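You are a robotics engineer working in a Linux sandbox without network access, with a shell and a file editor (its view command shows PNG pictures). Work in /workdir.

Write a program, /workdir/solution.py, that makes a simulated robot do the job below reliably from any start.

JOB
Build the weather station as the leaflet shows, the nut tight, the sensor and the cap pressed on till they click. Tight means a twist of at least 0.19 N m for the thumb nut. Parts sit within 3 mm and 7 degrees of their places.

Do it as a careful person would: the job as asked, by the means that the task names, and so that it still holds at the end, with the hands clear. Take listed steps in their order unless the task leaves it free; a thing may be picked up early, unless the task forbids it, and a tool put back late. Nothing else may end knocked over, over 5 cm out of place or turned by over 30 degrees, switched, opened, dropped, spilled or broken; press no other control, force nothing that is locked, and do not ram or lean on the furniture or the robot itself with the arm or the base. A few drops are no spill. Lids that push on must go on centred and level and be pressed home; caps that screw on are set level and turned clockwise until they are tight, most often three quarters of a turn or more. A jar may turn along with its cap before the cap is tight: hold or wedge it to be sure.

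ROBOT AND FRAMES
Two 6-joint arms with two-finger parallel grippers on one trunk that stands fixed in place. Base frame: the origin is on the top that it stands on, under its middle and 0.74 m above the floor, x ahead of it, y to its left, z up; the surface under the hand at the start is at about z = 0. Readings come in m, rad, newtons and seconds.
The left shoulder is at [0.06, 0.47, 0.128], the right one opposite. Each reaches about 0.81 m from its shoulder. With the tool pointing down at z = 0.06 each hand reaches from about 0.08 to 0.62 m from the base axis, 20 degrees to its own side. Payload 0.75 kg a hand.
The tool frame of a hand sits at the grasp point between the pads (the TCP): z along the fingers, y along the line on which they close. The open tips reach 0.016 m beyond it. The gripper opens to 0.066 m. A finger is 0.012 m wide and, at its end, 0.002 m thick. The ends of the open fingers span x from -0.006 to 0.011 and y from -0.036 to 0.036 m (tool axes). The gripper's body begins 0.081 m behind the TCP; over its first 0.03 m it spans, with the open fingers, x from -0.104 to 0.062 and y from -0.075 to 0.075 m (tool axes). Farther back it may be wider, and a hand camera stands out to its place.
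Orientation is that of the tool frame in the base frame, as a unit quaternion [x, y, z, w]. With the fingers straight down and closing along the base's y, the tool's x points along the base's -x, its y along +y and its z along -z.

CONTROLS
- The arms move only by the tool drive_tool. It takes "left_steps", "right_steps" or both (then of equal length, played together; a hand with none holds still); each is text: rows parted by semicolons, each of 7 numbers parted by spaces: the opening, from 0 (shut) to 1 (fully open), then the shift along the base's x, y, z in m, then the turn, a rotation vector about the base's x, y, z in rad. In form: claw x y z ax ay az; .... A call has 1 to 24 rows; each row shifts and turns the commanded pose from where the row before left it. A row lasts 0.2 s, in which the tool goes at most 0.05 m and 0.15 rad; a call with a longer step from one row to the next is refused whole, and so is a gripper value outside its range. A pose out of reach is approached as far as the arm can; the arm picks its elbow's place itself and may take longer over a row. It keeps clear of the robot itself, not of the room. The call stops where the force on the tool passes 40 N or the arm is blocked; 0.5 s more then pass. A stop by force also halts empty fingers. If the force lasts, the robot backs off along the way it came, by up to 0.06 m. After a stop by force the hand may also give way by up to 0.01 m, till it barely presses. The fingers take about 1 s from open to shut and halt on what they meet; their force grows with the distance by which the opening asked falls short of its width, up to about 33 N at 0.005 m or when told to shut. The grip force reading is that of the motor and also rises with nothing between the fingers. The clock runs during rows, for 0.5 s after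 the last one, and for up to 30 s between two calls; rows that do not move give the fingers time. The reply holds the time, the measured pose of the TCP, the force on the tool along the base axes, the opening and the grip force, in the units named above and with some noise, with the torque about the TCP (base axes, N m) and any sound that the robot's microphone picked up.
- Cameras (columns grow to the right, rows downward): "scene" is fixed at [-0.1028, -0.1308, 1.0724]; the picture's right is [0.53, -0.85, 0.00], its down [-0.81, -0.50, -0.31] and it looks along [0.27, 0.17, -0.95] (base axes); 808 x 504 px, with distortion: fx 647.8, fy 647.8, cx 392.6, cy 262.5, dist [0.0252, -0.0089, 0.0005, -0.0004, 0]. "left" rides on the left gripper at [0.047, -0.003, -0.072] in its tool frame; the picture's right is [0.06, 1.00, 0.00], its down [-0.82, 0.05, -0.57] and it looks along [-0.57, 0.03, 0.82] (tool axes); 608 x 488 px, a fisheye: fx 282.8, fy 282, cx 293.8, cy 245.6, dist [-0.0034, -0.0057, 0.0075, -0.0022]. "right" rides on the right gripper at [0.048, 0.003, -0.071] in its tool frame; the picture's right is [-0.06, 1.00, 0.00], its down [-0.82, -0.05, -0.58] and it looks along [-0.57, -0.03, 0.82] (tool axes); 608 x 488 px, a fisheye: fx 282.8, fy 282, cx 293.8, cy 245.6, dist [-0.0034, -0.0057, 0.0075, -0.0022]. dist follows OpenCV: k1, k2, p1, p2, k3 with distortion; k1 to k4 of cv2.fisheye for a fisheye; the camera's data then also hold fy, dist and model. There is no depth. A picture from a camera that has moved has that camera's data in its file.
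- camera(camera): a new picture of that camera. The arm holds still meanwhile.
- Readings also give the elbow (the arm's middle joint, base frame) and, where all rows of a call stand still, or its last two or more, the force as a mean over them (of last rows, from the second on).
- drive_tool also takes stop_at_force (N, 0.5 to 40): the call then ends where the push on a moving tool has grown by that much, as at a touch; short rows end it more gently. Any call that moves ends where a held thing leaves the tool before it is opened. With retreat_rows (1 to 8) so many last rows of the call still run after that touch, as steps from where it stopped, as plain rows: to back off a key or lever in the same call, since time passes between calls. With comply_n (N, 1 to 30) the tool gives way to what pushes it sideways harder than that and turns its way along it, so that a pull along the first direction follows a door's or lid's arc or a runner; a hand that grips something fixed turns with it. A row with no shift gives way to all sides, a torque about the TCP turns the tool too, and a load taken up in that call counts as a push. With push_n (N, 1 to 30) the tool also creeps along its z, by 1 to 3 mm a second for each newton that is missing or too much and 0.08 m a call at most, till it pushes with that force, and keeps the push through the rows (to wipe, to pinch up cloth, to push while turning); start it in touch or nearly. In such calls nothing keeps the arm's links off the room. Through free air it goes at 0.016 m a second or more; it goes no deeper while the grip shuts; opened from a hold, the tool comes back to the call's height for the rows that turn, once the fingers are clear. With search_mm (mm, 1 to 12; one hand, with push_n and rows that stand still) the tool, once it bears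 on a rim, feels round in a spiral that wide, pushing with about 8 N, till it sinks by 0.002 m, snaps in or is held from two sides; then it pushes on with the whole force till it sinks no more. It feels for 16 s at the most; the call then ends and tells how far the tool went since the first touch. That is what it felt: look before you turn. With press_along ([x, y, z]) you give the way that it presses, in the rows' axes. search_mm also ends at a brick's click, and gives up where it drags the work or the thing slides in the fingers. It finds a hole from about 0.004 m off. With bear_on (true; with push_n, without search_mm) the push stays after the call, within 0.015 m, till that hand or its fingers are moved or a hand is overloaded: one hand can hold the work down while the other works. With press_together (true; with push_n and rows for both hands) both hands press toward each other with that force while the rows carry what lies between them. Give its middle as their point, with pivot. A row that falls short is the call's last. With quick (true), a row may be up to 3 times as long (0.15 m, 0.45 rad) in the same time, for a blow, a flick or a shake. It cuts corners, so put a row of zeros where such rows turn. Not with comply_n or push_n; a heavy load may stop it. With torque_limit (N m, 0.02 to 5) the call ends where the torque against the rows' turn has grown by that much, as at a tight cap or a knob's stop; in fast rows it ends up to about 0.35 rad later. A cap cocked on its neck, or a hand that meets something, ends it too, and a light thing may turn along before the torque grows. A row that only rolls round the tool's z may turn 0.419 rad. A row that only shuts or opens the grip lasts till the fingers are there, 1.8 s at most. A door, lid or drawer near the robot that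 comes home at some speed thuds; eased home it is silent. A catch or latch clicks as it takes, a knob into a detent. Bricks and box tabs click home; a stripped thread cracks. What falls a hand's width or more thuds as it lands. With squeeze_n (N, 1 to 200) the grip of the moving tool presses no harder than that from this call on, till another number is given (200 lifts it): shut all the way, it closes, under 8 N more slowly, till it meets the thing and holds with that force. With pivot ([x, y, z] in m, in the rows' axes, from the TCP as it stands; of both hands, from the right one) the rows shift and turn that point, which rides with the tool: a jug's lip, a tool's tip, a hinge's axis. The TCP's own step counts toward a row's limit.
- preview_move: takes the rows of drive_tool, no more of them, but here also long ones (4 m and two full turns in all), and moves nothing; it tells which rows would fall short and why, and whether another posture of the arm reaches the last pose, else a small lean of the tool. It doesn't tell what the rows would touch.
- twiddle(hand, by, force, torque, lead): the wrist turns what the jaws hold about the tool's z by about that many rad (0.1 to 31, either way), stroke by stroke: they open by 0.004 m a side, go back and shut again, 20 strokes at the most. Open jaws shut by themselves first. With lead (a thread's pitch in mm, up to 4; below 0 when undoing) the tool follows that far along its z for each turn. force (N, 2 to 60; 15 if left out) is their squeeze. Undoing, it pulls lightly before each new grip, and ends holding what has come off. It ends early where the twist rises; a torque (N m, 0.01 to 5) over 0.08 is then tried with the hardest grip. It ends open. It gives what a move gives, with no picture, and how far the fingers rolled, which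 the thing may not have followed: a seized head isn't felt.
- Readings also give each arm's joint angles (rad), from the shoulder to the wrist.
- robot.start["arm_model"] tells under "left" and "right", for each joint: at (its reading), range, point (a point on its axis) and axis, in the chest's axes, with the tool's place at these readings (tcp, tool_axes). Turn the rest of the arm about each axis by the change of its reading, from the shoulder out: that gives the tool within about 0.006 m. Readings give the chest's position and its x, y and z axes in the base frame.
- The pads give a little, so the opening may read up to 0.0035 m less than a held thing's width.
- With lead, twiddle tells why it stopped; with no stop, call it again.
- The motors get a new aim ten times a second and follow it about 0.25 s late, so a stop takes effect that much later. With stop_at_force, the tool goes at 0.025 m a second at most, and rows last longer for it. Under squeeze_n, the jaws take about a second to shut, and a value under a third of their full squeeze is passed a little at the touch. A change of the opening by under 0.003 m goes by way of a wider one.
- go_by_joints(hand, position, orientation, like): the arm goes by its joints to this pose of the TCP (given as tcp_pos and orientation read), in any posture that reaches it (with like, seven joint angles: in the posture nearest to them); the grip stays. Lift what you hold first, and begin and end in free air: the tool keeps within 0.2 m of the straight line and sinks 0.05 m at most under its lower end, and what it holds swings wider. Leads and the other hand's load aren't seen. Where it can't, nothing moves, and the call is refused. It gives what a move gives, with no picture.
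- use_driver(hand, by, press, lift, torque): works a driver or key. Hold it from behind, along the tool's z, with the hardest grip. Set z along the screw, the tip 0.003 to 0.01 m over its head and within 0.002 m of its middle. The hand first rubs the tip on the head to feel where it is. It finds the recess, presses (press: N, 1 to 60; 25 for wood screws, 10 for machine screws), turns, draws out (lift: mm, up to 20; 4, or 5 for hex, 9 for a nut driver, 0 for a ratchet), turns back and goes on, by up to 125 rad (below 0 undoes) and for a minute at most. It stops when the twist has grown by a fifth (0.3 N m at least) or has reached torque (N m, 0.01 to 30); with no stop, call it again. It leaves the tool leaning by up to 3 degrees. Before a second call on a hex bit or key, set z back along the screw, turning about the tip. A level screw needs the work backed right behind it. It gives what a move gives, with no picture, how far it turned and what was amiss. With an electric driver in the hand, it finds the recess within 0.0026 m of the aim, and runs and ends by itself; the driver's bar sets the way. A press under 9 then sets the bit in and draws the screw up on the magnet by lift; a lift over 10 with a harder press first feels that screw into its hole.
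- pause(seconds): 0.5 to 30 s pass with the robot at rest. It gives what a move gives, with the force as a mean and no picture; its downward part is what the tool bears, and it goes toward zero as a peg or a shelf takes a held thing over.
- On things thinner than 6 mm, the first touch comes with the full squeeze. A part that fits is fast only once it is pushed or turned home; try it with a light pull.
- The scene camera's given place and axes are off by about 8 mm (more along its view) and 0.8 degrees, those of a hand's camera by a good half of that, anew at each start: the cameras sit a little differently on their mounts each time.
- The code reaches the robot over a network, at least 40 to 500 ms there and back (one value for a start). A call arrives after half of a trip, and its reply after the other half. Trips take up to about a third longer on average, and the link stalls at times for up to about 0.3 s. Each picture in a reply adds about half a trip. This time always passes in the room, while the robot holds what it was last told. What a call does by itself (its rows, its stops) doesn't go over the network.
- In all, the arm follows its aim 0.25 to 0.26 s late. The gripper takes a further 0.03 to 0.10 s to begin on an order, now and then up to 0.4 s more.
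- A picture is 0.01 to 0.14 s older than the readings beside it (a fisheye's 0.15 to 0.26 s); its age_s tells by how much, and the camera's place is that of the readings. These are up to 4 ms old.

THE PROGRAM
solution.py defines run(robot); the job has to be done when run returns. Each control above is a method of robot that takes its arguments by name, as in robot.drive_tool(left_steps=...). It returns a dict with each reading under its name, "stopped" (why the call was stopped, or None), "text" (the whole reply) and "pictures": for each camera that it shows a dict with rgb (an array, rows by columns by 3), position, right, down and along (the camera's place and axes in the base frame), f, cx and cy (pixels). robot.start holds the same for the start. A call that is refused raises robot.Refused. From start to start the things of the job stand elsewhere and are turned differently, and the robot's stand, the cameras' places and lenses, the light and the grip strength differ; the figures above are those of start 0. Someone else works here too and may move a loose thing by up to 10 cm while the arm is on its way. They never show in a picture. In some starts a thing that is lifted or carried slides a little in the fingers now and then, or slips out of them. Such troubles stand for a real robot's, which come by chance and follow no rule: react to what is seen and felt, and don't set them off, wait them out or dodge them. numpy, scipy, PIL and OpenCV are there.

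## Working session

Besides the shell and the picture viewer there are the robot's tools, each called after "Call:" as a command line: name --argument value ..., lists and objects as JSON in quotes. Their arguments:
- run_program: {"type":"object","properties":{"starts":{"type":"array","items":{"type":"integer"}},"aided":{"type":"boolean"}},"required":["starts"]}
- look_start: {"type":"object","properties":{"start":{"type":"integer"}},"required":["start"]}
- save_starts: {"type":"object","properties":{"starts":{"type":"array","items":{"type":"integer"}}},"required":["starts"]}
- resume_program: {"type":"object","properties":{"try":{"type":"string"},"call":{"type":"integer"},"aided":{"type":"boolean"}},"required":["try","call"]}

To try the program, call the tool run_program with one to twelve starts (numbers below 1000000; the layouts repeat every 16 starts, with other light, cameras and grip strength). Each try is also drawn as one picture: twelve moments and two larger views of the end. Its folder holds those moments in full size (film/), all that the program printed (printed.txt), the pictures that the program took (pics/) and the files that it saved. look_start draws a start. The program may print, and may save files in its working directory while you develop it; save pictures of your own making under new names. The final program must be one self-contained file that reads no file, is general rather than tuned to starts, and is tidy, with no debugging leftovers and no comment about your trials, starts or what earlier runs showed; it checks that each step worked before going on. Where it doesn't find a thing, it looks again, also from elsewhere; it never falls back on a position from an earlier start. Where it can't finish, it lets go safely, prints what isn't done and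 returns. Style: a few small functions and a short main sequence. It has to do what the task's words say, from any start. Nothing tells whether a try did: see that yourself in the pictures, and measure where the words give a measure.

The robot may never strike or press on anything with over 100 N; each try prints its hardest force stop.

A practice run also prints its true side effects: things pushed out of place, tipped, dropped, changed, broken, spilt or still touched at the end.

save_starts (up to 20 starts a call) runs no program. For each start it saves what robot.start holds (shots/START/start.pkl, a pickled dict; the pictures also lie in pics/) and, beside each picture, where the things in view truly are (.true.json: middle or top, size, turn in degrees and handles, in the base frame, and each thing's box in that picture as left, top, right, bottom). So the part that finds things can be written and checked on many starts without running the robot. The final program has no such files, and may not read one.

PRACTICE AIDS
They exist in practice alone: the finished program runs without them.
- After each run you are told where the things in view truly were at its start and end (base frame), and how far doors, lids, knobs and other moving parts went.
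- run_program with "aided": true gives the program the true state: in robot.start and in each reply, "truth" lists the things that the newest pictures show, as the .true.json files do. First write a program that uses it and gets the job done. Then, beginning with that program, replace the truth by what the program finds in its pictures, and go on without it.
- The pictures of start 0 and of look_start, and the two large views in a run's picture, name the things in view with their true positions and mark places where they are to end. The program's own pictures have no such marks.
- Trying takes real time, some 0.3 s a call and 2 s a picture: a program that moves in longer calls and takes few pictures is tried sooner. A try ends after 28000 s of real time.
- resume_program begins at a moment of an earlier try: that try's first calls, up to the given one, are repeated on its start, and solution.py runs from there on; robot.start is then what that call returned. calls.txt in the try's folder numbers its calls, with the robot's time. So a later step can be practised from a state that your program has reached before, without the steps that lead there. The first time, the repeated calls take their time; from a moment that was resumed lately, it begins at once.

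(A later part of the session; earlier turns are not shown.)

```bash
cd /workdir && cat src/55_look.py src/60_grasp.py src/70_build.py
```

```text
# ---------------------------------------------------------------- looking

# Poses of the left tool: x, y, z, then yaw, tilt and roll in degrees. The right tool takes their mirror images.
REST = (0.27, 0.38, 0.24, 10, 0, 0)
SURVEY = [(0.30, 0.30, 0.25, 0, 0, 0), (0.30, 0.44, 0.22, -15, -10, 0), (0.30, 0.42, 0.13, 55, 35, 0),
          (0.22, 0.31, 0.22, 135, -15, 0), (0.07, 0.22, 0.23, 120, -20, 0), (-0.02, 0.20, 0.24, 130, 5, 0),
          (0.10, 0.21, 0.24, 20, 10, 0), (0.19, 0.15, 0.25, 60, -25, 0), (0.27, 0.05, 0.25, 20, 25, 0),
          (0.33, 0.19, 0.26, 10, -22, 0), (0.30, 0.14, 0.29, 35, 70, 75), (0.29, 0.15, 0.29, 75, 65, -70),
          (0.27, 0.15, 0.25, 115, 20, 0), (0.30, 0.24, 0.24, -50, 15, 0), (0.22, 0.29, 0.15, 20, 30, 0)]


def survey_pose(hand, x, y, z, yaw, tilt, roll):
    return pose([x, y * SIDE[hand], z], pointing(-SIDE[hand] * yaw * DEG, tilt * DEG, SIDE[hand] * roll * DEG))


def look_all_round(arms):
    views = []
    for arm in sorted(arms, key=lambda arm: -abs(arm.tool[1, 3])):
        arm.withdraw()
    for arm in arms:
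        for row in SURVEY:
            if arm.room(arm.model.joints(survey_pose(arm.hand, *row))) > 10 * MM:
                arm.travel(survey_pose(arm.hand, *row))
                views.append(arm.look())
    return views


def survey(arms):
    """Calibrates the arms and finds all that is on the table."""
    things, models = arms[0].things, [arm.model for arm in arms]
    things.append(Body("unseen", pose()))
    views = look_all_round(arms)
    matches = match_views(views)
    if calibrate(models, views, matches) > 0.002:
        raise Trouble("the cameras could not be calibrated")
    level(models, views, landmarks(views, matches))
    things[-1] = find_leaflet(landmarks(views, matches))
    things += find(views, table_maps(views, things), "board", 1, things)
    charts = table_maps(views, things)
    for kind in PARTS:
        things += find(views, charts, kind, PARTS[kind], things)
    for arm in arms:
        arm.tool = arm.model.tool(arm.q)


def viewpoint(point, azimuth, elevation, distance, squint):
    """The tool's pose whose camera sees the point from this direction, by squint off the line of the fingers."""
    axes = pointing(azimuth + np.pi, np.pi / 2 - elevation - squint)
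    eye = point + distance * (np.cos(elevation) * heading(azimuth) + np.sin(elevation) * Z)
    return pose(eye - axes @ CAMERA_MOUNT["left"][:3, 3], axes)


def eye_of(tool):
    return apply(tool, CAMERA_MOUNT["left"][:3, 3])


def in_sight(eye, points, balls, bodies):
    """The share of the points that neither the balls nor the bodies hide from the eye."""
    lines = points[:, None] + unit(eye - points)[:, None] * np.arange(5, 130, 4)[:, None] * MM
    probes = np.column_stack([lines.reshape(-1, 3), np.zeros(lines[..., 0].size)])
    gaps = np.minimum((cdist(probes[:, :3], balls[:, :3]) - balls[:, 3]).min(axis=1), body_gaps(probes, bodies))
    return np.mean(gaps.reshape(len(points), -1).min(axis=1) > 0)


def watch(worker, points, tools, elevation):
    """Takes the idle arm to where it sees the points across the worker's own view, clear of the worker's coming poses."""
    arm, middle = worker.other, points.mean(axis=0)
    sweep, hand = worker.sweep([worker.tool, *tools]), placed(tools[0], hand_balls(worker.gap))
    bodies = [thing for thing in arm.things if thing is not worker.held]
    own = unit(eye_of(tools[0]) - middle)

    def flaw(tool):
        line = eye_of(tool) - middle
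        return (2 * (unit(line) @ own) ** 2 + 2 * (np.arcsin(unit(line)[2]) - elevation) ** 2 + 6 * abs(length(line) - 0.14)
                + 0.25 * (tool is not arm.tool) + 9 * (angle_between(-unit(line), (tool @ CAMERA_MOUNT[arm.hand])[:3, 2]) > 0.6))

    choices = [viewpoint(middle, azimuth * DEG, elevation + rise * DEG, distance, squint * DEG) for azimuth in range(0, 360, 15)
               for rise in (-10, 0, 15) for distance in (0.14, 0.17, 0.21, 0.27) for squint in (5, 25, 45)]
    best, least = None, np.inf
    for tool in sorted([arm.tool] + choices, key=flaw):
        if flaw(tool) < least and slack(joints_for(arm.hand, tool)) > 0.05 and arm.room(arm.model.joints(tool, 2), sweep) > 18 * MM:
            blocked = 1 - in_sight(eye_of(tool), points, np.vstack([hand, placed(tool, hand_balls(arm.gap)[:2 * len(FINGER)])]), bodies)
            best, least = min((best, least), (tool, flaw(tool) + 3 * blocked), key=lambda choice: choice[1])
    say("watch", least, best is arm.tool)  #dev
    if best is None:
        raise Trouble("there is no place to watch from")
    if best is not arm.tool:
        arm.travel(best)


# ---------------------------------------------------------------- taking and carrying

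PAD = np.array([3.4, 0, 11]) * MM
Plan = collections.namedtuple("Plan", "cost arm grip goal")


def side_grips(low, tilts, yaw=0, pad=PAD):
    """Tool poses in a part's axes whose fingertips come down to this height, each with its cost, by tilt."""
    grips = []
    for tilt, cost in tilts.items():
        axes = pointing(yaw * DEG, tilt * DEG)
        height = low + 4.2 * np.cos(tilt * DEG) + 5 * abs(np.sin(tilt * DEG))
        grips.append((cost, pose(height * MM * Z - axes @ pad, axes)))
    return grips


def cup_grips():
    """Tool poses that pinch a cup's arm from above and below, from either side."""
    grips = []
    for side, slant, roll in itertools.product((90, -90), (-20, -10, 0, 10, 20), (90, -90)):
        axes = pointing((side + slant) * DEG, 90 * DEG, roll * DEG)
        grips.append(((slant / 20) ** 2 + 1.5 * (axes[0, 0] > 0), pose(16.5 * MM * X - axes @ (PAD - 1.5 * MM * Z), axes)))
    return grips


def spins(stride):
    return [turned(angle * DEG * Z) for angle in range(0, 360, stride)]


GRIPS = {"sensor": side_grips(10, {40: 0, 50: 0.1, 60: 0.4}, 90) + side_grips(8, {50: 1, 60: 1}, 90, PAD + 3 * MM * Z),
         "louvre": side_grips(2.5, {35: 0, 20: 0.3, 0: 0.8, 50: 0.6}),
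         "roof": side_grips(2.5, {35: 0.1, 20: 0, 0: 0.5, 50: 0.6}),
         "nut": side_grips(5.5, {20: 0, 35: 0.1, 0: 0.2, 50: 0.6}),
         "bearing": side_grips(1.2, {15: 0, 0: 0.2, 30: 0.2, 45: 0.6}),
         "hub": side_grips(7, {20: 0, 35: 0.2, 0: 0.3, 50: 0.6}),
         "cap": side_grips(10, {15: 0, 0: 0.2, 35: 0.3, 50: 0.7, 70: 1.5}),
         "foot": side_grips(150, {0: 0, 20: 0.1, 40: 0.3, 60: 0.6}),
         "cup": cup_grips()}
WIDTH = {"sensor": 14, "louvre": 56, "roof": 56, "nut": 25.4, "bearing": 21.6, "hub": 52, "cap": 13.4, "foot": 5.8, "cup": 4.2}
ALIKE = collections.defaultdict(lambda: spins(15), sensor=spins(180), cup=spins(360))


def gap_for(kind):
    return min(WIDTH[kind] * MM + 14 * MM, OPEN)


def backed(tool, distance):
    return shifted(tool, -distance * tool[:3, 2])


def raised(frame, height):
    return shifted(frame, height * Z)


def without(things, *bodies):
    return [thing for thing in things if thing not in bodies]


def plan_move(arms, part, goals, rise):
    """The least awkward way to take the part and bring it down by rise onto one of the goals, or None."""
    bodies, gap, best = without(arms[0].things, part), gap_for(part.kind), Plan(np.inf, None, None, None)

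    def easiest(arm, frames, grip, height):
        strains = [arm.strain(frame @ grip, gap, bodies) for frame in frames]
        strains = [s + arm.strain(raised(frame @ grip, height), gap, bodies) if s < best.cost else s for s, frame in zip(strains, frames)]
        return min(strains), frames[np.argmin(strains)]

    for (cost, grip), arm in itertools.product(sorted(GRIPS[part.kind], key=lambda entry: entry[0]), arms):
        taking, start = easiest(arm, [part.pose @ spin for spin in ALIKE[part.kind]], grip, 50 * MM)
        if cost + taking < best.cost:
            putting, goal = easiest(arm, goals, grip, rise)
            spin = inverse(part.pose) @ start
            best = min(best, Plan(cost + taking + putting, arm, spin @ grip, goal @ inverse(spin)), key=lambda plan: plan.cost)
    return best if best.arm else None


def like(frame, model, kind):
    """The frame, spun about its z to face as the model does if a thing of this kind is round."""
    if len(ALIKE[kind]) < 3:
        return frame
    return frame @ turned(bearing_of(frame[:3, :3].T @ model[:3, 0]) * Z)


def take(part, plan):
    """Looks at the part from close by, grips it and lifts it."""
    arm, tool = plan.arm, part.pose @ plan.grip
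    arm.opening = gap_for(part.kind)
    arm.claim([tool, raised(tool, 50 * MM)])
    arm.travel(raised(backed(tool, 25 * MM), 55 * MM))
    views = [arm.look()]
    arm.slide(backed(tool, 35 * MM))
    fit(views + [arm.look()], {part: spread(3, 1, 2, 6)}, without(arm.things, part))
    if part.match < 0.4:
        arm.things.remove(part)
        raise Trouble(f"the {part.kind} is no longer where it was")
    tool = part.pose @ plan.grip
    arm.slide(backed(tool, 22 * MM))
    arm.slide(backed(tool, MM))
    arm.settle(tool, 1.2 * MM, 1.2 * MM, PAD)
    arm.open_to(0)
    say("gap", arm.gap / MM, WIDTH[part.kind])  #dev
    if not -5 < arm.gap / MM - WIDTH[part.kind] < 2:
        raise Trouble(f"the fingers missed the {part.kind}")
    arm.held, arm.grip = part, inverse(arm.tool) @ part.pose
    arm.grip[:3, 3] -= apply(arm.grip @ plan.grip, PAD)[1] * Y
    arm.slide(raised(arm.tool, 50 * MM))


def let_go(arm):
    """Opens the fingers and draws the hand back."""
    part, arm.held = arm.held, None
    arm.open_to(gap_for(part.kind))
    arm.slide(backed(arm.tool, 45 * MM))


def observe(arm, spreads, spin=0):
    """Fits these things in new pictures of both hands, over a wider range if need be. The last may have spun that far."""
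    views, priors, others = [arm.other.look(), arm.look()], {body: body.pose for body in spreads}, without(arm.things, *spreads)
    for widening in (1, 3):
        fit(views, {body: widening * spreads[body] for body in spreads}, others)
        if spin:
            *_, last = spreads
            last.pose = best_spin(views, last, arm.things, spin)
            fit(views, spreads, others, reach=1.5 * MM)
        lost = [body.kind for body in spreads if body.match < 0.5]
        if not lost:
            return
        for body in spreads:
            body.pose = priors[body]
    raise Trouble(f"the {lost[0]} is not where it should be")


def measure(arm, base):
    """Finds how the held part sits in the hand, and where the thing is that it goes onto."""
    observe(arm, {arm.held: spread(2.5, 2.5, 5, 5), base: spread(3, 1, 0.6, 4)}, 24 * (arm.held.kind == "cup"))
    arm.grip = inverse(arm.tool) @ arm.held.pose


def tool_for(arm, goal):
    """The tool's pose that puts the held part at the goal."""
    return like(goal, arm.held.pose, arm.held.kind) @ inverse(arm.grip)


# ---------------------------------------------------------------- building

MAST_TOP = 172 * MM
SLOT = pose(np.array([0, -18.9, 19.5]) * MM)


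def loose(arms, kind):
    parts = of_kind(arms[0].things, kind)
    if not parts:
        raise Trouble(f"no {kind} is in view")
    return parts


def bring(arms, kind, base, seats, rise, nose=np.zeros(3), elevation=20 * DEG):
    """Takes a part of this kind and holds it, measured and lined up, by rise over one of these seats on the base."""
    goals = [base.pose @ seat @ spin for seat in seats for spin in ALIKE[kind]]
    plans = [(plan, part) for part in loose(arms, kind) if (plan := plan_move(arms, part, goals, rise + 15 * MM))]
    if not plans:
        raise Trouble(f"no hand can bring the {kind} to its place")
    plan, part = min(plans, key=lambda entry: entry[0].cost)
    arm, seat = plan.arm, inverse(base.pose) @ plan.goal
    say("plan", kind, arm.hand, plan.cost, np.arccos(-plan.grip[2, 2]) / DEG, arm.model.joints(part.pose @ plan.grip), arm.model.joints(plan.goal @ plan.grip))  #dev
    take(part, plan)
    tools = [raised(plan.goal @ plan.grip, height) for height in (rise + 15 * MM, rise / 2, 0)]
    arm.travel(tools[0])
    mouth = apply(raised(plan.goal, rise), nose)
    watch(arm, np.array([mouth - 2 * MM * Z, mouth + 12 * MM * Z]), tools + [backed(tools[-1], 45 * MM)], elevation)
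    measure(arm, base)
    arm.slide(tool_for(arm, base.pose @ raised(seat, rise + 3 * MM)))
    measure(arm, base)
    arm.settle(tool_for(arm, base.pose @ raised(seat, rise)), 0.5 * MM, 1.5 * MM, apply(arm.grip, nose))
    return arm, seat


def check_seated(arm, part, base, seat):
    """Makes sure in both hands' pictures that the part sits in its seat; it then belongs to the base."""
    part.pose = like(base.pose @ seat, part.pose, part.kind)
    fit([arm.other.look(), arm.look()], {part: spread(2, 4, 5, 5), base: spread(3, 1, 0.6, 4)}, without(arm.things, part, base))
    miss = inverse(base.pose @ seat) @ part.pose
    say("seated", part.kind, miss[:3, 3] / MM, angle_between(miss[:3, 2], Z) / DEG)  #dev
    if part.match < 0.4 or length(miss[:3, 3]) > 4 * MM:
        raise Trouble(f"the {part.kind} does not sit in its place")
    base.take_on(part, seat)
    arm.things.remove(part)


def mount_sensor(arms, foot):
    arm, seat = bring(arms, "sensor", foot, [SLOT], 8.5 * MM)
    part = arm.held
    measure(arm, foot)
    arm.settle(tool_for(arm, foot.pose @ raised(seat, 7 * MM)), 0.4 * MM, MM, arm.grip[:3, 3])
    save(arms, "over")  #dev
    reply = arm.drive([STILL] * 4, push_n=18, search_mm=3, press_along=[0, 0, -1])
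    say("pushed", reply.get("heard"), arm.force, (inverse(foot.pose) @ part.pose)[:3, 3] / MM)  #dev
    reply = arm.drive([STILL] * 10, push_n=28, press_along=[0, 0, -1])
    say("pushed", reply.get("heard"), arm.force, (inverse(foot.pose) @ part.pose)[:3, 3] / MM)  #dev
    let_go(arm)
    check_seated(arm, part, foot, seat)


def thread_on(arms, foot, kind, height):
    arm, seat = bring(arms, kind, foot, [pose(height * Z)], MAST_TOP + 4 * MM - height)
    for stop in np.linspace(MAST_TOP - 6 * MM - height, 0, int((MAST_TOP - height) / (14 * MM)) + 1):
        goal = tool_for(arm, foot.pose @ raised(seat, stop))
        arm.slide(goal, pace=5 * MM, free=False)
        lag = apply(inverse(foot.pose @ raised(seat, stop)), arm.held.pose[:3, 3])
        say("lower", (height + stop) / MM, lag / MM, arm.force)  #dev
        if lag[2] > 7 * MM:
            break
    return arm, seat


def stack(arms, foot, kind, height):
    arm, seat = thread_on(arms, foot, kind, height)
    part = arm.held
    measure(arm, foot)
    let_go(arm)
    check_seated(arm, part, foot, seat)


NUT_SEAT, PITCH, TIGHT = pose(124 * MM * Z), 1.25 * MM, 0.3
NUT_GRIP = side_grips(4, {0: 0}, pad=PAD * [0.3, 0, 1])[0][1]


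def grip_nut(arm, nut, foot):
    """Grips the nut with the wrist wound back, and tells how far it still is over its seat."""
    arm.roll_to(-2.8)
    observe(arm, {nut: spread(4, 1, 1, 1), foot: spread(4, 1, 0.6, 1)})
    arm.settle(like(pose(nut.pose[:3, 3]), arm.tool @ inverse(NUT_GRIP), "nut") @ NUT_GRIP, MM, 1.5 * MM, PAD * Z)
    arm.open_to(0)
    return (inverse(foot.pose @ NUT_SEAT) @ nut.pose)[2, 3]


def turn_nut(arm, nut, foot, angle, push, **options):
    """One stroke, pushing down so that the foot does not turn along. Tells whether it ended at the torque limit."""
    before = apply(arm.tool, PAD * Z)
    arm.press(push)
    stopped = arm.roll_to(arm.q[5] + angle, 0.1 + angle / 28, **options)["stopped"]
    show(arm, foot, "roll", tru(arm.other, "nut", "foot"))  #dev
    arm.press(-1)
    for body in (nut, foot):
        body.pose = shifted(body.pose, (apply(arm.tool, PAD * Z) - before) * (X + Y))
    arm.open_to(gap_for("nut"))
    arm.slide(raised(arm.tool, 9 * MM), free=False)
    return "torque" in (stopped or "")


def tighten_nut(arms, foot):
    nut = of_kind(arms[0].things, "nut")[0]
    arm = min(arms, key=lambda arm: length(shoulder(arm.hand) - nut.pose[:3, 3]))
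    tools = [arm.model.tool(np.r_[arm.model.joints(nut.pose @ NUT_GRIP)[:5], roll]) for roll in np.linspace(-2.8, 2.8, 15)]
    arm.opening = gap_for("nut")
    arm.travel(raised(tools[0], 55 * MM))
    watch(arm, nut.corners()[::8], tools, 5 * DEG)
    arm.slide(raised(tools[0], 3 * MM))
    tight = False
    for stroke in range(24):
        height = grip_nut(arm, nut, foot)
        if tight:
            turn_nut(arm, nut, foot, 0.35, 17)
            break
        elif height > 0.9 * MM:
            turn_nut(arm, nut, foot, 5.6, 3 + stroke / 5, torque_limit=0.2)
        else:
            tight = turn_nut(arm, nut, foot, 1.1, 17, torque_limit=TIGHT)
    arm.slide(raised(arm.tool, 55 * MM))
    foot.take_on(nut, NUT_SEAT)
    arm.things.remove(nut)


def insert(arm, base, seat, depth, nose, play):
    """Lowers the held part into its seat, which it first meets depth higher up; after a miss it aims anew."""
    def tool_at(height):
        return tool_for(arm, base.pose @ raised(seat, height))

    def height_now():
        return apply(inverse(base.pose @ seat) @ arm.held.pose, nose)[2] - nose[2]

    for _ in range(14):
        arm.slide(tool_at(depth + 5 * MM))
        measure(arm, base)
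        arm.settle(tool_at(depth + 3 * MM), play, 1.5 * MM, apply(arm.grip, nose))
        for height in np.linspace(depth - 6 * MM, -2 * MM, 2 + int(depth / (14 * MM))):
            arm.slide(tool_at(height), pace=4 * MM, free=False)
            say("dip", height / MM, (apply(inverse(base.pose @ seat) @ arm.held.pose, nose) - nose) / MM, arm.force)  #dev
            if height_now() > min(height + 7 * MM, depth - 1.5 * MM):
                break
        measure(arm, base)
        say("now", (apply(inverse(base.pose @ seat) @ arm.held.pose, nose) - nose) / MM)  #dev
        if height_now() < 2.5 * MM:
            return
    raise Trouble(f"the {arm.held.kind} does not go into its place")
```

```bash
cd /workdir && cat src/dev.py src/e8.py src/e9.py src/e10.py mock.py; cat last.sh
```

```text
import pickle, time, os, sys, traceback, json
from PIL import Image
np.set_printoptions(precision=2,suppress=True,linewidth=200)
class Log:
    me=None
    def __init__(s,robot,n=0):
        s._r=robot; s.start=robot.start; s.Refused=robot.Refused; s.n=n; s.t=0; s.f=open('log.pkl','wb'); s.out=open('dev.txt','w'); s._put('start',{},robot.start); Log.me=s; os.makedirs('fits',exist_ok=True)
    def _put(s,name,kw,r):
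        d={k:v for k,v in r.items() if k!='pictures'}; d['pics']=list(r.get('pictures',())); s.t=r.get('time_s',s.t); s.last=d if 'left_tcp_pos' in d else s.__dict__.get('last')
        pickle.dump((s.n,name,kw,d),s.f); s.f.flush()
        extra=[l for l in r.get('text','').split('\n') if l and not l.startswith(('left_','right_','chest','time_s','left joints allow','right joints allow','stops so far'))]
        if name not in('camera','start') and extra: say('TEXT',name,{k:v for k,v in kw.items() if 'steps' not in k},' / '.join(extra)[:600])
    def __getattr__(s,name):
        def call(**kw):
            r=getattr(s._r,name)(**kw); s.n+=1; s._put(name,kw,r); return r
        return call
def say(*a):
    if Log.me: print(Log.me.n,*['%.2f'%v if isinstance(v,float) else v for v in a],file=Log.me.out,flush=True)
def _draw(v,bodies,others,out=300):
    O=[[v.pixels(o[1]) for o in visible_outline(v,b,list(bodies)+list(others))] for b in bodies]
    P=v.pixels(bodies[0].corners()); c=(P.max(0)+P.min(0))/2; half=min(250,max(40,(P.max(0)-P.min(0)).max()/2*1.3+15)); k=out/2/half
    im=cv2.warpAffine(v.rgb,np.array([[-k,0,out/2+k*c[0]],[0,-k,out/2+k*c[1]]]),(out,out),flags=cv2.INTER_CUBIC); im=(255*(im/255.)**.8).astype(np.uint8)
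    for o,col in zip(O,[(255,0,255),(0,255,255),(255,255,0)]*3):
        for p in (c-np.vstack(o+[np.zeros((0,2))]))*k+out/2: cv2.circle(im,tuple(int(round(a)) for a in p),1 if k>2.5 else 0,col,-1)
    cv2.putText(im,f"{v.n} {v.model.hand[0]} "+' '.join('%s %d'%(b.kind[:3],b.match*100) for b in bodies),(3,14),0,.45,(255,255,0)); return im
_fit=fit
def fit(views,spreads,others=(),**kw):
    before=[b.pose for b in spreads]; _fit(views,spreads,others,**kw); who=sys._getframe(1).f_code.co_name
    if Log.me and views and who not in('find','refit_tries'):
        B=list(spreads); rel=inverse(B[-1].pose)@B[0].pose
        say('fit',who,*[f'{b.kind} {b.match:.2f}/{b.seen:.0f} d{(step_between(p,b.pose)*[1e3,1e3,1e3,57.3,57.3,57.3]).round(1)}' for b,p in zip(B,before)],*(['rel',(rel[:3,3]*1e3).round(1),(rel[:2,2]/DEG).round(1),round(bearing_of(rel[:,0])/DEG)] if len(B)>1 else []))
        Image.fromarray(np.hstack([_draw(v,B,others) for v in views[-2:]])).save(f'fits/{Log.me.n:04d}.jpg',quality=88)
        with open('fits.pkl','ab') as f: pickle.dump((Log.me.n,who,[v.n for v in views],[(b.kind,p,b.pose) for b,p in zip(B,before)]),f)
def make_arms(robot):
    things=[Body('post',pose())]+[Body('stand',pose(shoulder(h)*[1,1,0])) for h in SIDE]
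    L,R=arms=[Arm(robot,h,things) for h in SIDE]; L.other,R.other=R,L; return arms
def save(arms,step):
    th=arms[0].things; st=dict(Log.me.start); st['pictures']={k:{a:b for a,b in p.items() if a!='rgb'} for k,p in st['pictures'].items()}
    pickle.dump(dict(step=step,n=Log.me.n,t=Log.me.t,start=st,last=Log.me.last,aims=[a.aim for a in arms],errors=[a.model.errors for a in arms],opening=[a.opening for a in arms],held=[(th.index(a.held),a.grip) if a.held else None for a in arms],
        things=[(b.kind,b.pose,[(s.colour,s.corners,s.traced) for s in b.shape[len(SHAPES[b.kind]):]]) for b in th]),open(f'state_{step}.pkl','wb')); say('SAVE',step,'t=%.0f cpu=%.0f'%(Log.me.t,time.process_time()))
def restore(robot):
    if robot.start.get('time_s',9)<5: return make_arms(Log(robot)),None
    F=open('/workdir/load.txt').read().split(); SS=[pickle.load(open('/workdir/runs/'+f.replace(':','/state_')+'.pkl','rb')) for f in F]
    S=min(SS,key=lambda S:length(np.array(S['last']['left_tcp_pos'])-robot.start['left_tcp_pos'])+length(np.array(S['last']['right_tcp_pos'])-robot.start['right_tcp_pos']) if 'left_tcp_pos' in robot.start else abs(S['t']-robot.start.get('time_s',0)))
    now=robot.start if 'left_tcp_pos' in robot.start else S['last']; log=Log(robot,S['n']); log.start=S['start']; log.last=now
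    arms=make_arms(log); say('resumed',F[[s is S for s in SS].index(True)],(np.array(now['left_tcp_pos'])-S['last']['left_tcp_pos'])/MM,(np.array(now['right_tcp_pos'])-S['last']['right_tcp_pos'])/MM); th=arms[0].things
    th[:]=[Body(k,p,SHAPES[k]+[Solid(c,P/MM,t) for c,P,t in e]) for k,p,e in S['things']]
    for a,e,o,h,aim in zip(arms,S['errors'],S['opening'],S['held'],S['aims']):
        a.model.errors=e; a.opening=o; a.aim=aim
        if h: a.held,a.grip=th[h[0]],h[1]
        a.note(now)
    return arms,S['step']
def tru(arm,*names):
    r=arm.robot.camera(camera=arm.hand); return ' '.join('%s %s %s'%(t['name'].split()[-1],(np.array(t['centre'])/MM).round(1),(t['yaw'],t.get('tilt',0))) for t in (r.get('truth') or []) if any(n in t['name'] for n in names))
def show(arm,foot,w,*a): say(w,Log.me.t,apply(inverse(foot.pose)@arm.tool,11*MM*Z)/MM,arm.tool[:2,2]/DEG,arm.q[5],arm.gap/MM,arm.force,arm.twist,*a)
def run(robot):
    arms,step=restore(robot)
    if step is None: survey(arms); save(arms,0)
    say(' '.join('%s %d'%(b.kind,b.match*100) for b in arms[0].things[4:]))
    foot=of_kind(arms[0].things,'foot')[0]
    steps=[(mount_sensor,)]+[(stack,'louvre',(44.2+16*k)*MM) for k in range(4)]+[(stack,'roof',108.2*MM),(thread_on,'nut',124*MM)]
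    for k,(f,*a) in enumerate(steps):
        try: f(arms,foot,*a); arms[0].drive([STILL]); save(arms,k+1)
        except Trouble as e:
            say('TROUBLE',e); print(k,e)
            for arm in arms:
                if arm.held: let_go(arm)
            if k: break
def run(robot):
    arms,step=restore(robot); th=arms[0].things; foot=of_kind(th,'foot')[0]; cap=of_kind(th,'cap')[0]; th.remove(cap)
    foot.shape=[Solid(s.colour,s.corners/MM,False) for s in foot.shape if s.middle[2]<.136 and s.bulky]
    foot.take_on(Body('hub',pose()),pose(140.7*MM*Z)); foot.take_on(cap,pose(164.1*MM*Z))
    observe(arms[0],{foot:spread(3,1,.6,4)},60)
    seats=[turned(k*120*DEG*Z)@pose(np.array([17,0,168.5])*MM) for k in range(3)]; nose=-21.4*MM*Z
    for k in range(3):
        plans=[(plan,part) for part in of_kind(th,'cup') if (plan:=plan_move(arms,part,[foot.pose@s for s in seats],30*MM))]
        say('plans',[(p.arm.hand,round(p.cost,2)) for p,_ in plans])
        if not plans: break
        plan,part=min(plans,key=lambda e:e[0].cost); arm=plan.arm; seat=seats.pop(np.argmin([length(apply(foot.pose,s[:3,3])-plan.goal[:3,3]) for s in seats]))
        say('q',arm.model.joints(part.pose@plan.grip),arm.model.joints(plan.goal@plan.grip))
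        take(part,plan); tools=[raised(plan.goal@plan.grip,h*MM) for h in (32,15,0)]; arm.travel(tools[0]); mouth=apply(plan.goal,-6.8*MM*Z)
        watch(arm,np.array([mouth+MM*Z,mouth+10*MM*Z]),tools+[backed(tools[-1],45*MM)],30*DEG)
        measure(arm,foot); arm.drive([STILL]); save(arms,f'over{k}')
        insert(arm,foot,seat,14.6*MM,nose,.6*MM); let_go(arm)
        observe(arm,{part:spread(3,3,5,5),foot:spread(3,1,.6,4)},24); foot.take_on(part,seat); th.remove(part); arm.drive([STILL]); save(arms,f'cup{k}')
STANCES=[(c,shifted(g,-29*MM*X)) for c,g in side_grips(14,{55:0,50:.2})]
def hold_down(arm,foot,sweep):
    arm.opening=56*MM; best=[]
    for (c,g),spin in itertools.product(STANCES,spins(10)):
        tool=foot.pose@spin@g; s=arm.strain(tool,arm.opening,arm.things)
        if s<np.inf: best.append((c+s+3*(1-ball_gap(arm.sweep([tool]),sweep)/ROOMY),s,tool))
    c,s,tool=min(best,key=lambda e:e[0]); say('hold',len(best),c,s,arm.model.joints(tool))
    arm.travel(backed(tool,50*MM)); fit([arm.other.look(),arm.look()],{foot:spread(3,1,.6,8)},without(arm.things,foot))
    arm.slide(raised(tool,3*MM)); arm.settle(raised(tool,1*MM),1.5*MM,1.5*MM,PAD); arm.slide(raised(tool,-4*MM),free=False); show(arm,foot,'touch')
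    arm.press(18); show(arm,foot,'press')
def show(arm,foot,w): say(w,Log.me.t,apply(inverse(foot.pose)@arm.tool,11*MM*Z)/MM,arm.tool[:2,2]/DEG,arm.q[5],arm.gap/MM,arm.force,arm.twist)
def run(robot):
    arms,step=restore(robot); arm=[a for a in arms if a.held][0]; foot=of_kind(arm.things,'foot')[0]; nut=arm.held
    for a in arms: a.aim=a.felt_aim
    arm.slide(tool_for(arm,foot.pose@pose(130.5*MM*Z)),free=False); measure(arm,foot); arm.held=None; arm.open_to(.036)
    T=arm.tool; sweep=np.vstack([b for a in np.linspace(-2.8,2.8,15) for b in arm.balls(np.r_[arm.q[:5],a])])
    hold_down(arm.other,foot,sweep)
    for k in range(9):
        arm.roll_to(-2.8)
        fit([arm.other.look(),arm.look()],{nut:spread(4,1,1,5),foot:spread(4,1,.6,8)},without(arm.things,nut,foot))
        if nut.match<.6: break
        arm.drive([STILL]); save(arms,k)
        tool=like(pose(nut.pose[:3,3]),arm.tool@inverse(GRIPS['nut'][0][1]),'nut')@GRIPS['nut'][0][1]
        arm.settle(tool,MM,1.5*MM,11*MM*Z); arm.open_to(0); show(arm,foot,'shut')
        for a in (0,2.8):
            r=arm.roll_to(a,.3,torque_limit=.15); show(arm,foot,'roll')
            if r['stopped']: break
        if r['stopped'] and (inverse(foot.pose)@nut.pose)[2,3]<.1265: break
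        arm.open_to(.036)
    arm.drive([STILL]); save(arms,'snug')
    for k in range(6):
        r=arm.roll_to(arm.q[5]+.06,.03,torque_limit=.5); show(arm,foot,'tight')
        if abs(arm.twist)>.5: break
    save(arms,'tight')
"""kinematic mock: perfect vision; runs the planner logic on the surveyed layouts"""
import sys,os,pickle,time,numpy as np,traceback
from scipy.spatial.transform import Rotation as Rot
G={}; exec(compile(open('/workdir/solution.py').read(),'solution.py','exec'),G)
class Fake:
    class Refused(Exception): pass
    def __init__(s):
        s.start=pickle.load(open('/workdir/shots/0/start.pkl','rb')); s.rows=0; s.cmd={}; s.mount={}; s.T={}
        for h in ('left','right'): s.start[h+'_wrist_force']=s.start[h+'_ft_torque']=np.zeros(3)
        s.r=dict(s.start,stopped=None,text='')
        for h in ('left','right'):
            s.T[h]=T=G['pose'](s.r[h+'_tcp_pos'],Rot.from_quat(s.r[h+'_orientation']).as_matrix()); q=G['joints_for'](h,T)
            s.cmd[h]=G['chain'](h,q-s.sag(h,q))[0]; s.mount[h]=G['inverse'](T)@G['stated_camera'](s.start['pictures'][h])
    def sag(s,h,q): return G['Arm'].SAG*G['weight_torques'](*G['chain'](h,q))
    def drive_tool(s,**kw):
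        for h in ('left','right'):
            rows=kw[h+'_steps'].split(';') if h+'_steps' in kw else []; assert len(rows)<=24; s.rows+=len(rows)
            for row in rows:
                v=np.array(row.split(),float); assert 0<=v[0]<=1 and np.linalg.norm(v[1:4])<=.05 and np.linalg.norm(v[4:])<=.15,row
                s.cmd[h]=G['stepped'](s.cmd[h],v[1:]); s.r[h+'_finger_gap']=max(v[0]*.066,s.width)
            q0=q=G['joints_for'](h,s.cmd[h])
            for _ in range(3): q=q0+s.sag(h,q)
            s.T[h]=T=G['chain'](h,q)[0]; s.r[h+'_tcp_pos']=T[:3,3]; s.r[h+'_orientation']=Rot.from_matrix(T[:3,:3]).as_quat()
        return dict(s.r,heard=['click'] if 'push_n' in kw else [])
    def camera(s,camera):
        C=s.T[camera]@s.mount[camera]; return {'pictures':{camera:dict(s.start['pictures'][camera],position=C[:3,3],right=C[:3,0],down=C[:3,1],along=C[:3,2])}}
    def __getattr__(s,n): return lambda **kw: dict(s.r)
def fit(views,spreads,*a,**k):
    for b in spreads: b.match=1; b.seen=300
take=G['take']
def take2(part,plan,*a,**k): R.width=G['WIDTH'][part.kind]*.001-.002; return take(part,plan,*a,**k)
def survey(arms):
    run=f'/workdir/runs/00{7 if S<24 else 8}_start{S}/'; E=pickle.load(open(run+'lev.pkl','rb'))
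    for a in arms: a.model.errors=E[a.hand]; a.note(R.r)
    arms[0].things+=[G['Body'](k,p) for k,p in pickle.load(open(run+'things.pkl','rb'))]
    for a in arms[::-1]: a.withdraw()
G.update(fit=fit,survey=survey,take=take2)
for S in map(int,sys.argv[1:]):
    os.makedirs(f'/tmp/sm/{S}',exist_ok=True); os.chdir(f'/tmp/sm/{S}'); R=Fake(); R.width=0; t=time.time(); print('--',S,end=' ')
    G['run'](R); print('calls',G['Log'].me.n,'rows',R.rows,'cpu %.0f'%(time.time()-t))
#!/bin/bash
# last.sh [pattern]: dev log of the newest matching run, without the chatter
d=$(ls -d /workdir/runs/*$1* | tail -1); echo $d; grep -vE "^[0-9]+ +(settle|used|lower)" $d/dev.txt | sed 's/  */ /g' | cut -c1-${2:-260}
```

View /workdir/start0/pics/000_scene.png

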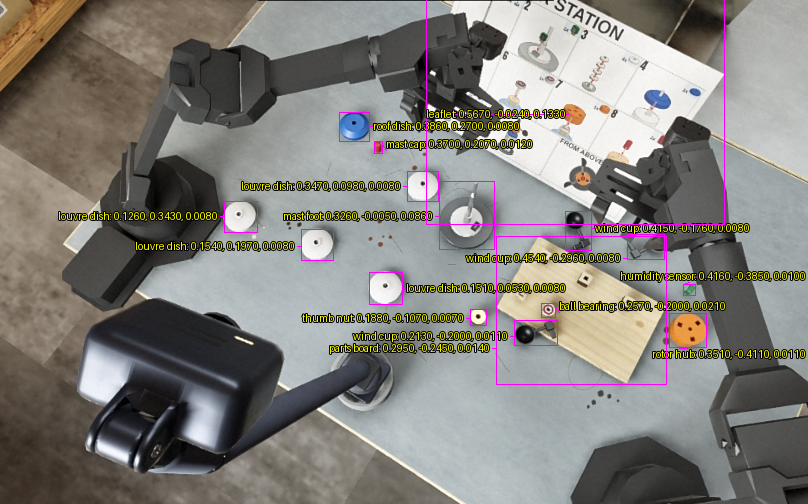

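```bash
cd /workdir && ls runs | tr '\n' ' '; cat fs.py; cat ed.py; ./last.sh 028 200 | head -70
```

```text
002_start0 003_start0 004_start0 004_start3 004_start4 005_start0 007_start16 007_start17 007_start18 007_start19 007_start20 007_start21 007_start22 007_start23 008_start24 008_start25 008_start26 008_start27 008_start28 008_start29 008_start30 008_start31 009_start17 009_start19 009_start21 009_start26 010_start17 011_start26 012_start26 013_start17 013_start19 013_start26 014_start26 015_start17 016_start17 017_start17 018_start17 019_start17 020_start17 021_start17 022_start17 023_start17 024_start17 025_start17 026_start17 027_start17 028_start17 """contact sheet of fit overlays: fs.py run:n,n-m ..."""
from tools import *
import sys
ims=[]
for a in sys.argv[1:]:
    r,ns=a.split(':'); d=sorted(glob.glob(f'runs/*{r}'))[-1]; R=[[int(v) for v in n.split('-')] for n in ns.split(',')]
    for f in sorted(glob.glob(d+'/fits/*.jpg')):
        if any(x[0]<=int(f[-8:-4])<=x[-1] for x in R):
            im=np.array(Image.open(f)); ims+=[im[:,k:k+300] for k in range(0,im.shape[1],300)]
sheet(ims,min(4,len(ims)),'v/a.png')
import glob
def rep(a,b,n=1):
    hit=[f for f in sorted(glob.glob('/workdir/src/[0-9][0-9]_*.py'))+['/workdir/src/dev.py'] if a in open(f).read()]
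    assert len(hit)==1,(hit,a[:70]); s=open(hit[0]).read(); assert n==0 or s.count(a)==n,(s.count(a),a[:70]); open(hit[0],'w').write(s.replace(a,b))
def block(start,end,new):
    hit=[f for f in sorted(glob.glob('/workdir/src/[0-9][0-9]_*.py')) if start in open(f).read()]
    assert len(hit)==1,(hit,start); s=open(hit[0]).read(); a=s.index(start); b=s.index(end,a+1) if end else len(s); open(hit[0],'w').write(s[:a]+new+s[b:])
/workdir/runs/028_start17
602 resumed 027_start17:pressed [ 0.1 -0.2 0. ] [ 0. -0.1 0.1]
604 fit observe foot 0.75/964 d[ 0.7 -0.7 0. -0. -0.3 0.2]
604 fit observe foot 0.94/1042 d[-0. 0.1 0. 0.1 0. -0.7]
604 plans [('left', np.float64(4.35)), ('right', np.float64(2.76)), ('right', np.float64(1.22))]
604 q [ 1.43 0.28 1.93 0.01 0.94 -0.36] [0.84 0.43 1.89 1.91 1.2 2.34]
608 fit take cup 0.87/723 d[-0.1 0.4 -0.3 2.9 -0.2 -0.8]
613 gap 3.90 4.20
616 watch 0.26 False
619 fit observe cup 0.49/416 d[ 0.3 0.3 -0.5 -2. -1.2 -0.9] foot 0.92/1407 d[ 0.9 1.4 0.2 0.6 -0. -0.2] rel [ -8.5 -14.3 202.2] [-1.8 0.7] -122
619 fit observe cup 0.50/418 d[-0.1 0.1 -0. -0.4 -0.3 0.1] foot 0.92/1407 d[-0. 0.2 0. 0.1 0. 0. ] rel [ -8.7 -14.2 202.1] [-2.2 1. ] -122
619 fit observe cup 0.56/442 d[-0.9 3.2 -0.3 -2.6 -2.4 3.1] foot 0.92/1407 d[ 0.9 1.5 0.2 0.7 -0. -0.2] rel [-11. -12.1 202.4] [-3.1 0.7] -118
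619 fit observe cup 0.61/442 d[ 0.4 -0.3 0.1 1.4 1. -0.2] foot 0.92/1408 d[ 0. 0. 0. 0. 0. -0.] rel [-10.5 -12.2 202.5] [-1.6 -0.1] -118
620 SAVE over0 t=1090 cpu=7
623 fit observe cup 0.69/486 d[ 0.3 -0.1 -0.1 1.3 0.6 -0.1] foot 0.86/1264 d[ 0.1 0.3 0.2 0.1 -0. -0.2] rel [ -6.9 -14.2 186.8] [ 1. -1.6] -121
623 fit observe cup 0.68/487 d[ 0.1 0. -0. 0.3 0.3 0.1] foot 0.86/1264 d[-0. 0. -0. 0. 0. 0.] rel [ -6.9 -14.1 186.8] [ 1.4 -1.7] -121
632 dip 8.60 [-2.23 -0.12 9.26] [ 4.5 3. -2. ]
633 dip 3.30 [-1.15 0.46 3.18] [ 0.4 -0.4 -1.1]
634 dip -2.00 [-1.34 -0.42 0.25] [ 2.3 2.6 -2. ]
636 fit observe cup 0.76/297 d[-0.2 -0.4 0.5 4. 1.6 -0.8] foot 0.75/1262 d[-0.4 -0.6 -0.1 -0. 0.1 -0.6] rel [ -8.9 -15. 169.1] [ 3.2 -3.7] -120
636 fit observe cup 0.77/297 d[ 0. -0. 0. 0.1 0.1 -0. ] foot 0.77/1262 d[-0.1 -0.1 0. -0. 0.1 -2.9] rel [ -8.9 -15. 169.1] [ 3.2 -3.9] -120
636 now [-0.16 -1.95 0.68]
640 fit observe cup 0.73/445 d[-0.7 0.8 -0.1 1. -0.5 0.1] foot 0.85/1023 d[-1.1 0.2 -0.2 -0.1 0.2 -0.5] rel [ -8.9 -14.9 169.2] [ 3.2 -5.1] -120
640 fit observe cup 0.78/448 d[-0.1 -0.2 0.1 -0.4 -0.7 0.6] foot 0.85/1024 d[-0.1 -0.2 0. -0. 0.1 -0. ] rel [ -9. -15. 169.2] [ 2.4 -5.2] -119
641 SAVE cup0 t=1119 cpu=12
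641 plans []
```

```bash
cd /workdir && ./last.sh 013_start17 190 | head -90
```

```text
/workdir/runs/013_start17
64 SAVE 0 t=113 cpu=27
64 board 88 foot 81 louvre 94 louvre 91 louvre 90 louvre 92 roof 97 hub 99 cup 93 cup 96 cup 77 bearing 89 nut 87 cap 92 sensor 71
64 plan sensor right 0.93 40.00 [ 0.69 0.51 1.73 1.06 0.63 -1.81] [ 1.39 0.62 1.44 -0.77 1. 1.73]
66 fit take sensor 0.99/146 d[-0.3 2.8 0. 0.2 1.8 2.4]
74 gap 13.10 14
77 watch 0.56 False
80 fit measure sensor 0.70/252 d[-1.4 0.3 0.5 1. 1.3 -0.1] foot 0.86/2560 d[ 1.1 -1. 0.4 0.2 -0.2 -0.1] rel [ 0.6 -19.9 44.6] [1.7 1.3] 1
83 fit measure sensor 0.77/268 d[-0.8 -0. 0.4 -0.1 -0.4 -0.8] foot 0.83/2427 d[ 0. 0.3 -0.1 -0. 0.1 -0.2] rel [ 0.5 -20.2 29.9] [ 0.2 -0.5] -1
87 fit measure sensor 0.75/244 d[ 0.7 -0. -0.6 -0.1 2.1 0.2] foot 0.82/2403 d[ 0.1 -0.1 0.4 0.1 0. -0.5] rel [ 0.5 -18.9 27.5] [-0.3 2.4] 1
95 SAVE over t=188 cpu=30
96 TEXT drive_tool {'push_n': 18, 'search_mm': 3, 'press_along': [0, 0, -1]} the right tool went since the first touch: [0.0016, -0.0044, -0.0039]
96 pushed None [-2.8 2.9 14.9] [ 1.91 -16.03 19.11]
97 TEXT drive_tool {'push_n': 28, 'press_along': [0, 0, -1]} stops so far: 1, the hardest at 40 N / stopped in row 9 (right hand): the force on the tool passed its limit at 40 N (the reading
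97 pushed None [-0.5 -3.7 0.3] [ 1.01 -15.52 19.22]
98 TEXT drive_tool {} stops so far: 1, the hardest at 40 N
99 TEXT drive_tool {} stops so far: 1, the hardest at 40 N
101 fit check_seated sensor 0.84/227 d[-0.3 -1.1 0.8 1.6 -1.4 0.5] foot 0.85/2290 d[-0.7 -1.3 -0.3 -0.1 -0. 1.6] rel [ -0.7 -18.5 20.5] [ 1.5 -1.5] -1
101 seated sensor [-0.66 0.42 1.03] 2.13
102 TEXT drive_tool {} stops so far: 1, the hardest at 40 N
102 SAVE 1 t=213 cpu=31
102 plan louvre left 0.43 35.00 [-1.22 0.09 2.42 -1.09 0.6 1.91] [-0.83 0.66 1.26 -0.64 1.34 1.79]
103 TEXT drive_tool {} stops so far: 1, the hardest at 40 N
104 fit take louvre 0.96/638 d[ 0. -0.8 -0.4 0.8 0. 0.9]
105 TEXT drive_tool {} stops so far: 1, the hardest at 40 N
106 TEXT drive_tool {} stops so far: 1, the hardest at 40 N
107 TEXT drive_tool {} stops so far: 1, the hardest at 40 N
108 TEXT drive_tool {} stops so far: 1, the hardest at 40 N
109 TEXT drive_tool {} stops so far: 1, the hardest at 40 N
110 TEXT drive_tool {} stops so far: 1, the hardest at 40 N
111 TEXT drive_tool {} stops so far: 1, the hardest at 40 N
112 TEXT drive_tool {} stops so far: 1, the hardest at 40 N
113 TEXT drive_tool {} stops so far: 1, the hardest at 40 N
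114 TEXT drive_tool {} stops so far: 1, the hardest at 40 N
115 TEXT drive_tool {} stops so far: 1, the hardest at 40 N
115 gap 54.50 56
116 TEXT drive_tool {} stops so far: 1, the hardest at 40 N
117 TEXT drive_tool {} stops so far: 1, the hardest at 40 N
117 watch 0.44 False
118 TEXT drive_tool {} stops so far: 1, the hardest at 40 N
119 TEXT drive_tool {} stops so far: 1, the hardest at 40 N
121 fit measure louvre 0.71/1057 d[-0.9 -1.2 0.7 -0.2 0.2 -0. ] foot 0.82/1349 d[-1.1 0.8 0.4 -0.1 0. 0.1] rel [ -0.1 -5.3 187.2] [0.2 0.6] 74
122 TEXT drive_tool {} stops so far: 1, the hardest at 40 N
124 fit measure louvre 0.74/1122 d[ 0.1 0. 0.1 -0.2 0. -0.2] foot 0.82/1372 d[-0.2 0. 0.3 0. -0. -0.2] rel [ -2.9 -1.9 174. ] [0.3 0.4] 74
125 TEXT drive_tool {} stops so far: 1, the hardest at 40 N
126 TEXT drive_tool {} stops so far: 1, the hardest at 40 N
127 TEXT drive_tool {} stops so far: 1, the hardest at 40 N
128 TEXT drive_tool {} stops so far: 1, the hardest at 40 N
129 TEXT drive_tool {} stops so far: 1, the hardest at 40 N
130 TEXT drive_tool {} stops so far: 1, the hardest at 40 N
131 TEXT drive_tool {} stops so far: 1, the hardest at 40 N
132 TEXT drive_tool {} stops so far: 1, the hardest at 40 N
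133 TEXT drive_tool {} stops so far: 1, the hardest at 40 N
134 TEXT drive_tool {} stops so far: 1, the hardest at 40 N
135 TEXT drive_tool {} stops so far: 1, the hardest at 40 N
136 TEXT drive_tool {} stops so far: 1, the hardest at 40 N
137 TEXT drive_tool {} stops so far: 1, the hardest at 40 N
139 fit measure louvre 0.79/877 d[ 0.1 -0.1 -0. -0. -0.1 0.6] foot 0.72/1713 d[-0.5 -0.6 -0.2 -0.1 0.1 -0.1] rel [-0.2 0.5 45.7] [-0. -0.2] 75
140 TEXT drive_tool {} stops so far: 1, the hardest at 40 N
141 TEXT drive_tool {} stops so far: 1, the hardest at 40 N
143 fit check_seated louvre 0.90/821 d[ 0.5 0.7 0.3 0.4 -0.1 0.4] foot 0.78/1542 d[ 0.2 0.4 0.3 0.1 -0. -0.2] rel [-0.4 0.4 44.2] [ 0.3 -0.1] 75
143 seated louvre [0.24 0.45 0.01] 0.30
144 TEXT drive_tool {} stops so far: 1, the hardest at 40 N
144 SAVE 2 t=287 cpu=36
144 plan louvre left 0.07 35.00 [-1.55 -0.1 2.65 0.87 0.8 -2.36] [-1.23 0.35 1.74 0.64 0.69 -1.31]
145 TEXT drive_tool {} stops so far: 1, the hardest at 40 N
146 TEXT drive_tool {} stops so far: 1, the hardest at 40 N
147 fit take louvre 0.88/639 d[ 0.7 -0.4 -0.2 -0.1 -0.1 0.6]
148 TEXT drive_tool {} stops so far: 1, the hardest at 40 N
149 TEXT drive_tool {} stops so far: 1, the hardest at 40 N
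150 TEXT drive_tool {} stops so far: 1, the hardest at 40 N
151 TEXT drive_tool {} stops so far: 1, the hardest at 40 N
152 TEXT drive_tool {} stops so far: 1, the hardest at 40 N
152 gap 54.50 56
153 TEXT drive_tool {} stops so far: 1, the hardest at 40 N
154 TEXT drive_tool {} stops so far: 1, the hardest at 40 N
155 TEXT drive_tool {} stops so far: 1, the hardest at 40 N
155 watch 0.36 True
157 fit measure louvre 0.73/846 d[ 0.2 0.7 0.5 0.1 -0.1 0.8] foot 0.86/1431 d[ 0.7 0.1 0.3 0. -0.2 0.4] rel [ -1.5 -0.3 190.9] [0.2 0.3] 60
158 TEXT drive_tool {} stops so far: 1, the hardest at 40 N
160 fit measure louvre 0.76/872 d[-0. 0. 0. -0. 0.1 0.1] foot 0.85/1439 d[ 0.2 -0.1 0.1 -0.1 -0.1 -0.1] rel [ -0. 0.4 179. ] [-0.2 0.3] 61
161 TEXT drive_tool {} stops so far: 1, the hardest at 40 N
162 TEXT drive_tool {} stops so far: 1, the hardest at 40 N
163 TEXT drive_tool {} stops so far: 1, the hardest at 40 N
164 TEXT drive_tool {} stops so far: 1, the hardest at 40 N
165 TEXT drive_tool {} stops so far: 1, the hardest at 40 N
166 TEXT drive_tool {} stops so far: 1, the hardest at 40 N
167 TEXT drive_tool {} stops so far: 1, the hardest at 40 N
168 TEXT drive_tool {} stops so far: 1, the hardest at 40 N
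169 TEXT drive_tool {} stops so far: 1, the hardest at 40 N
```

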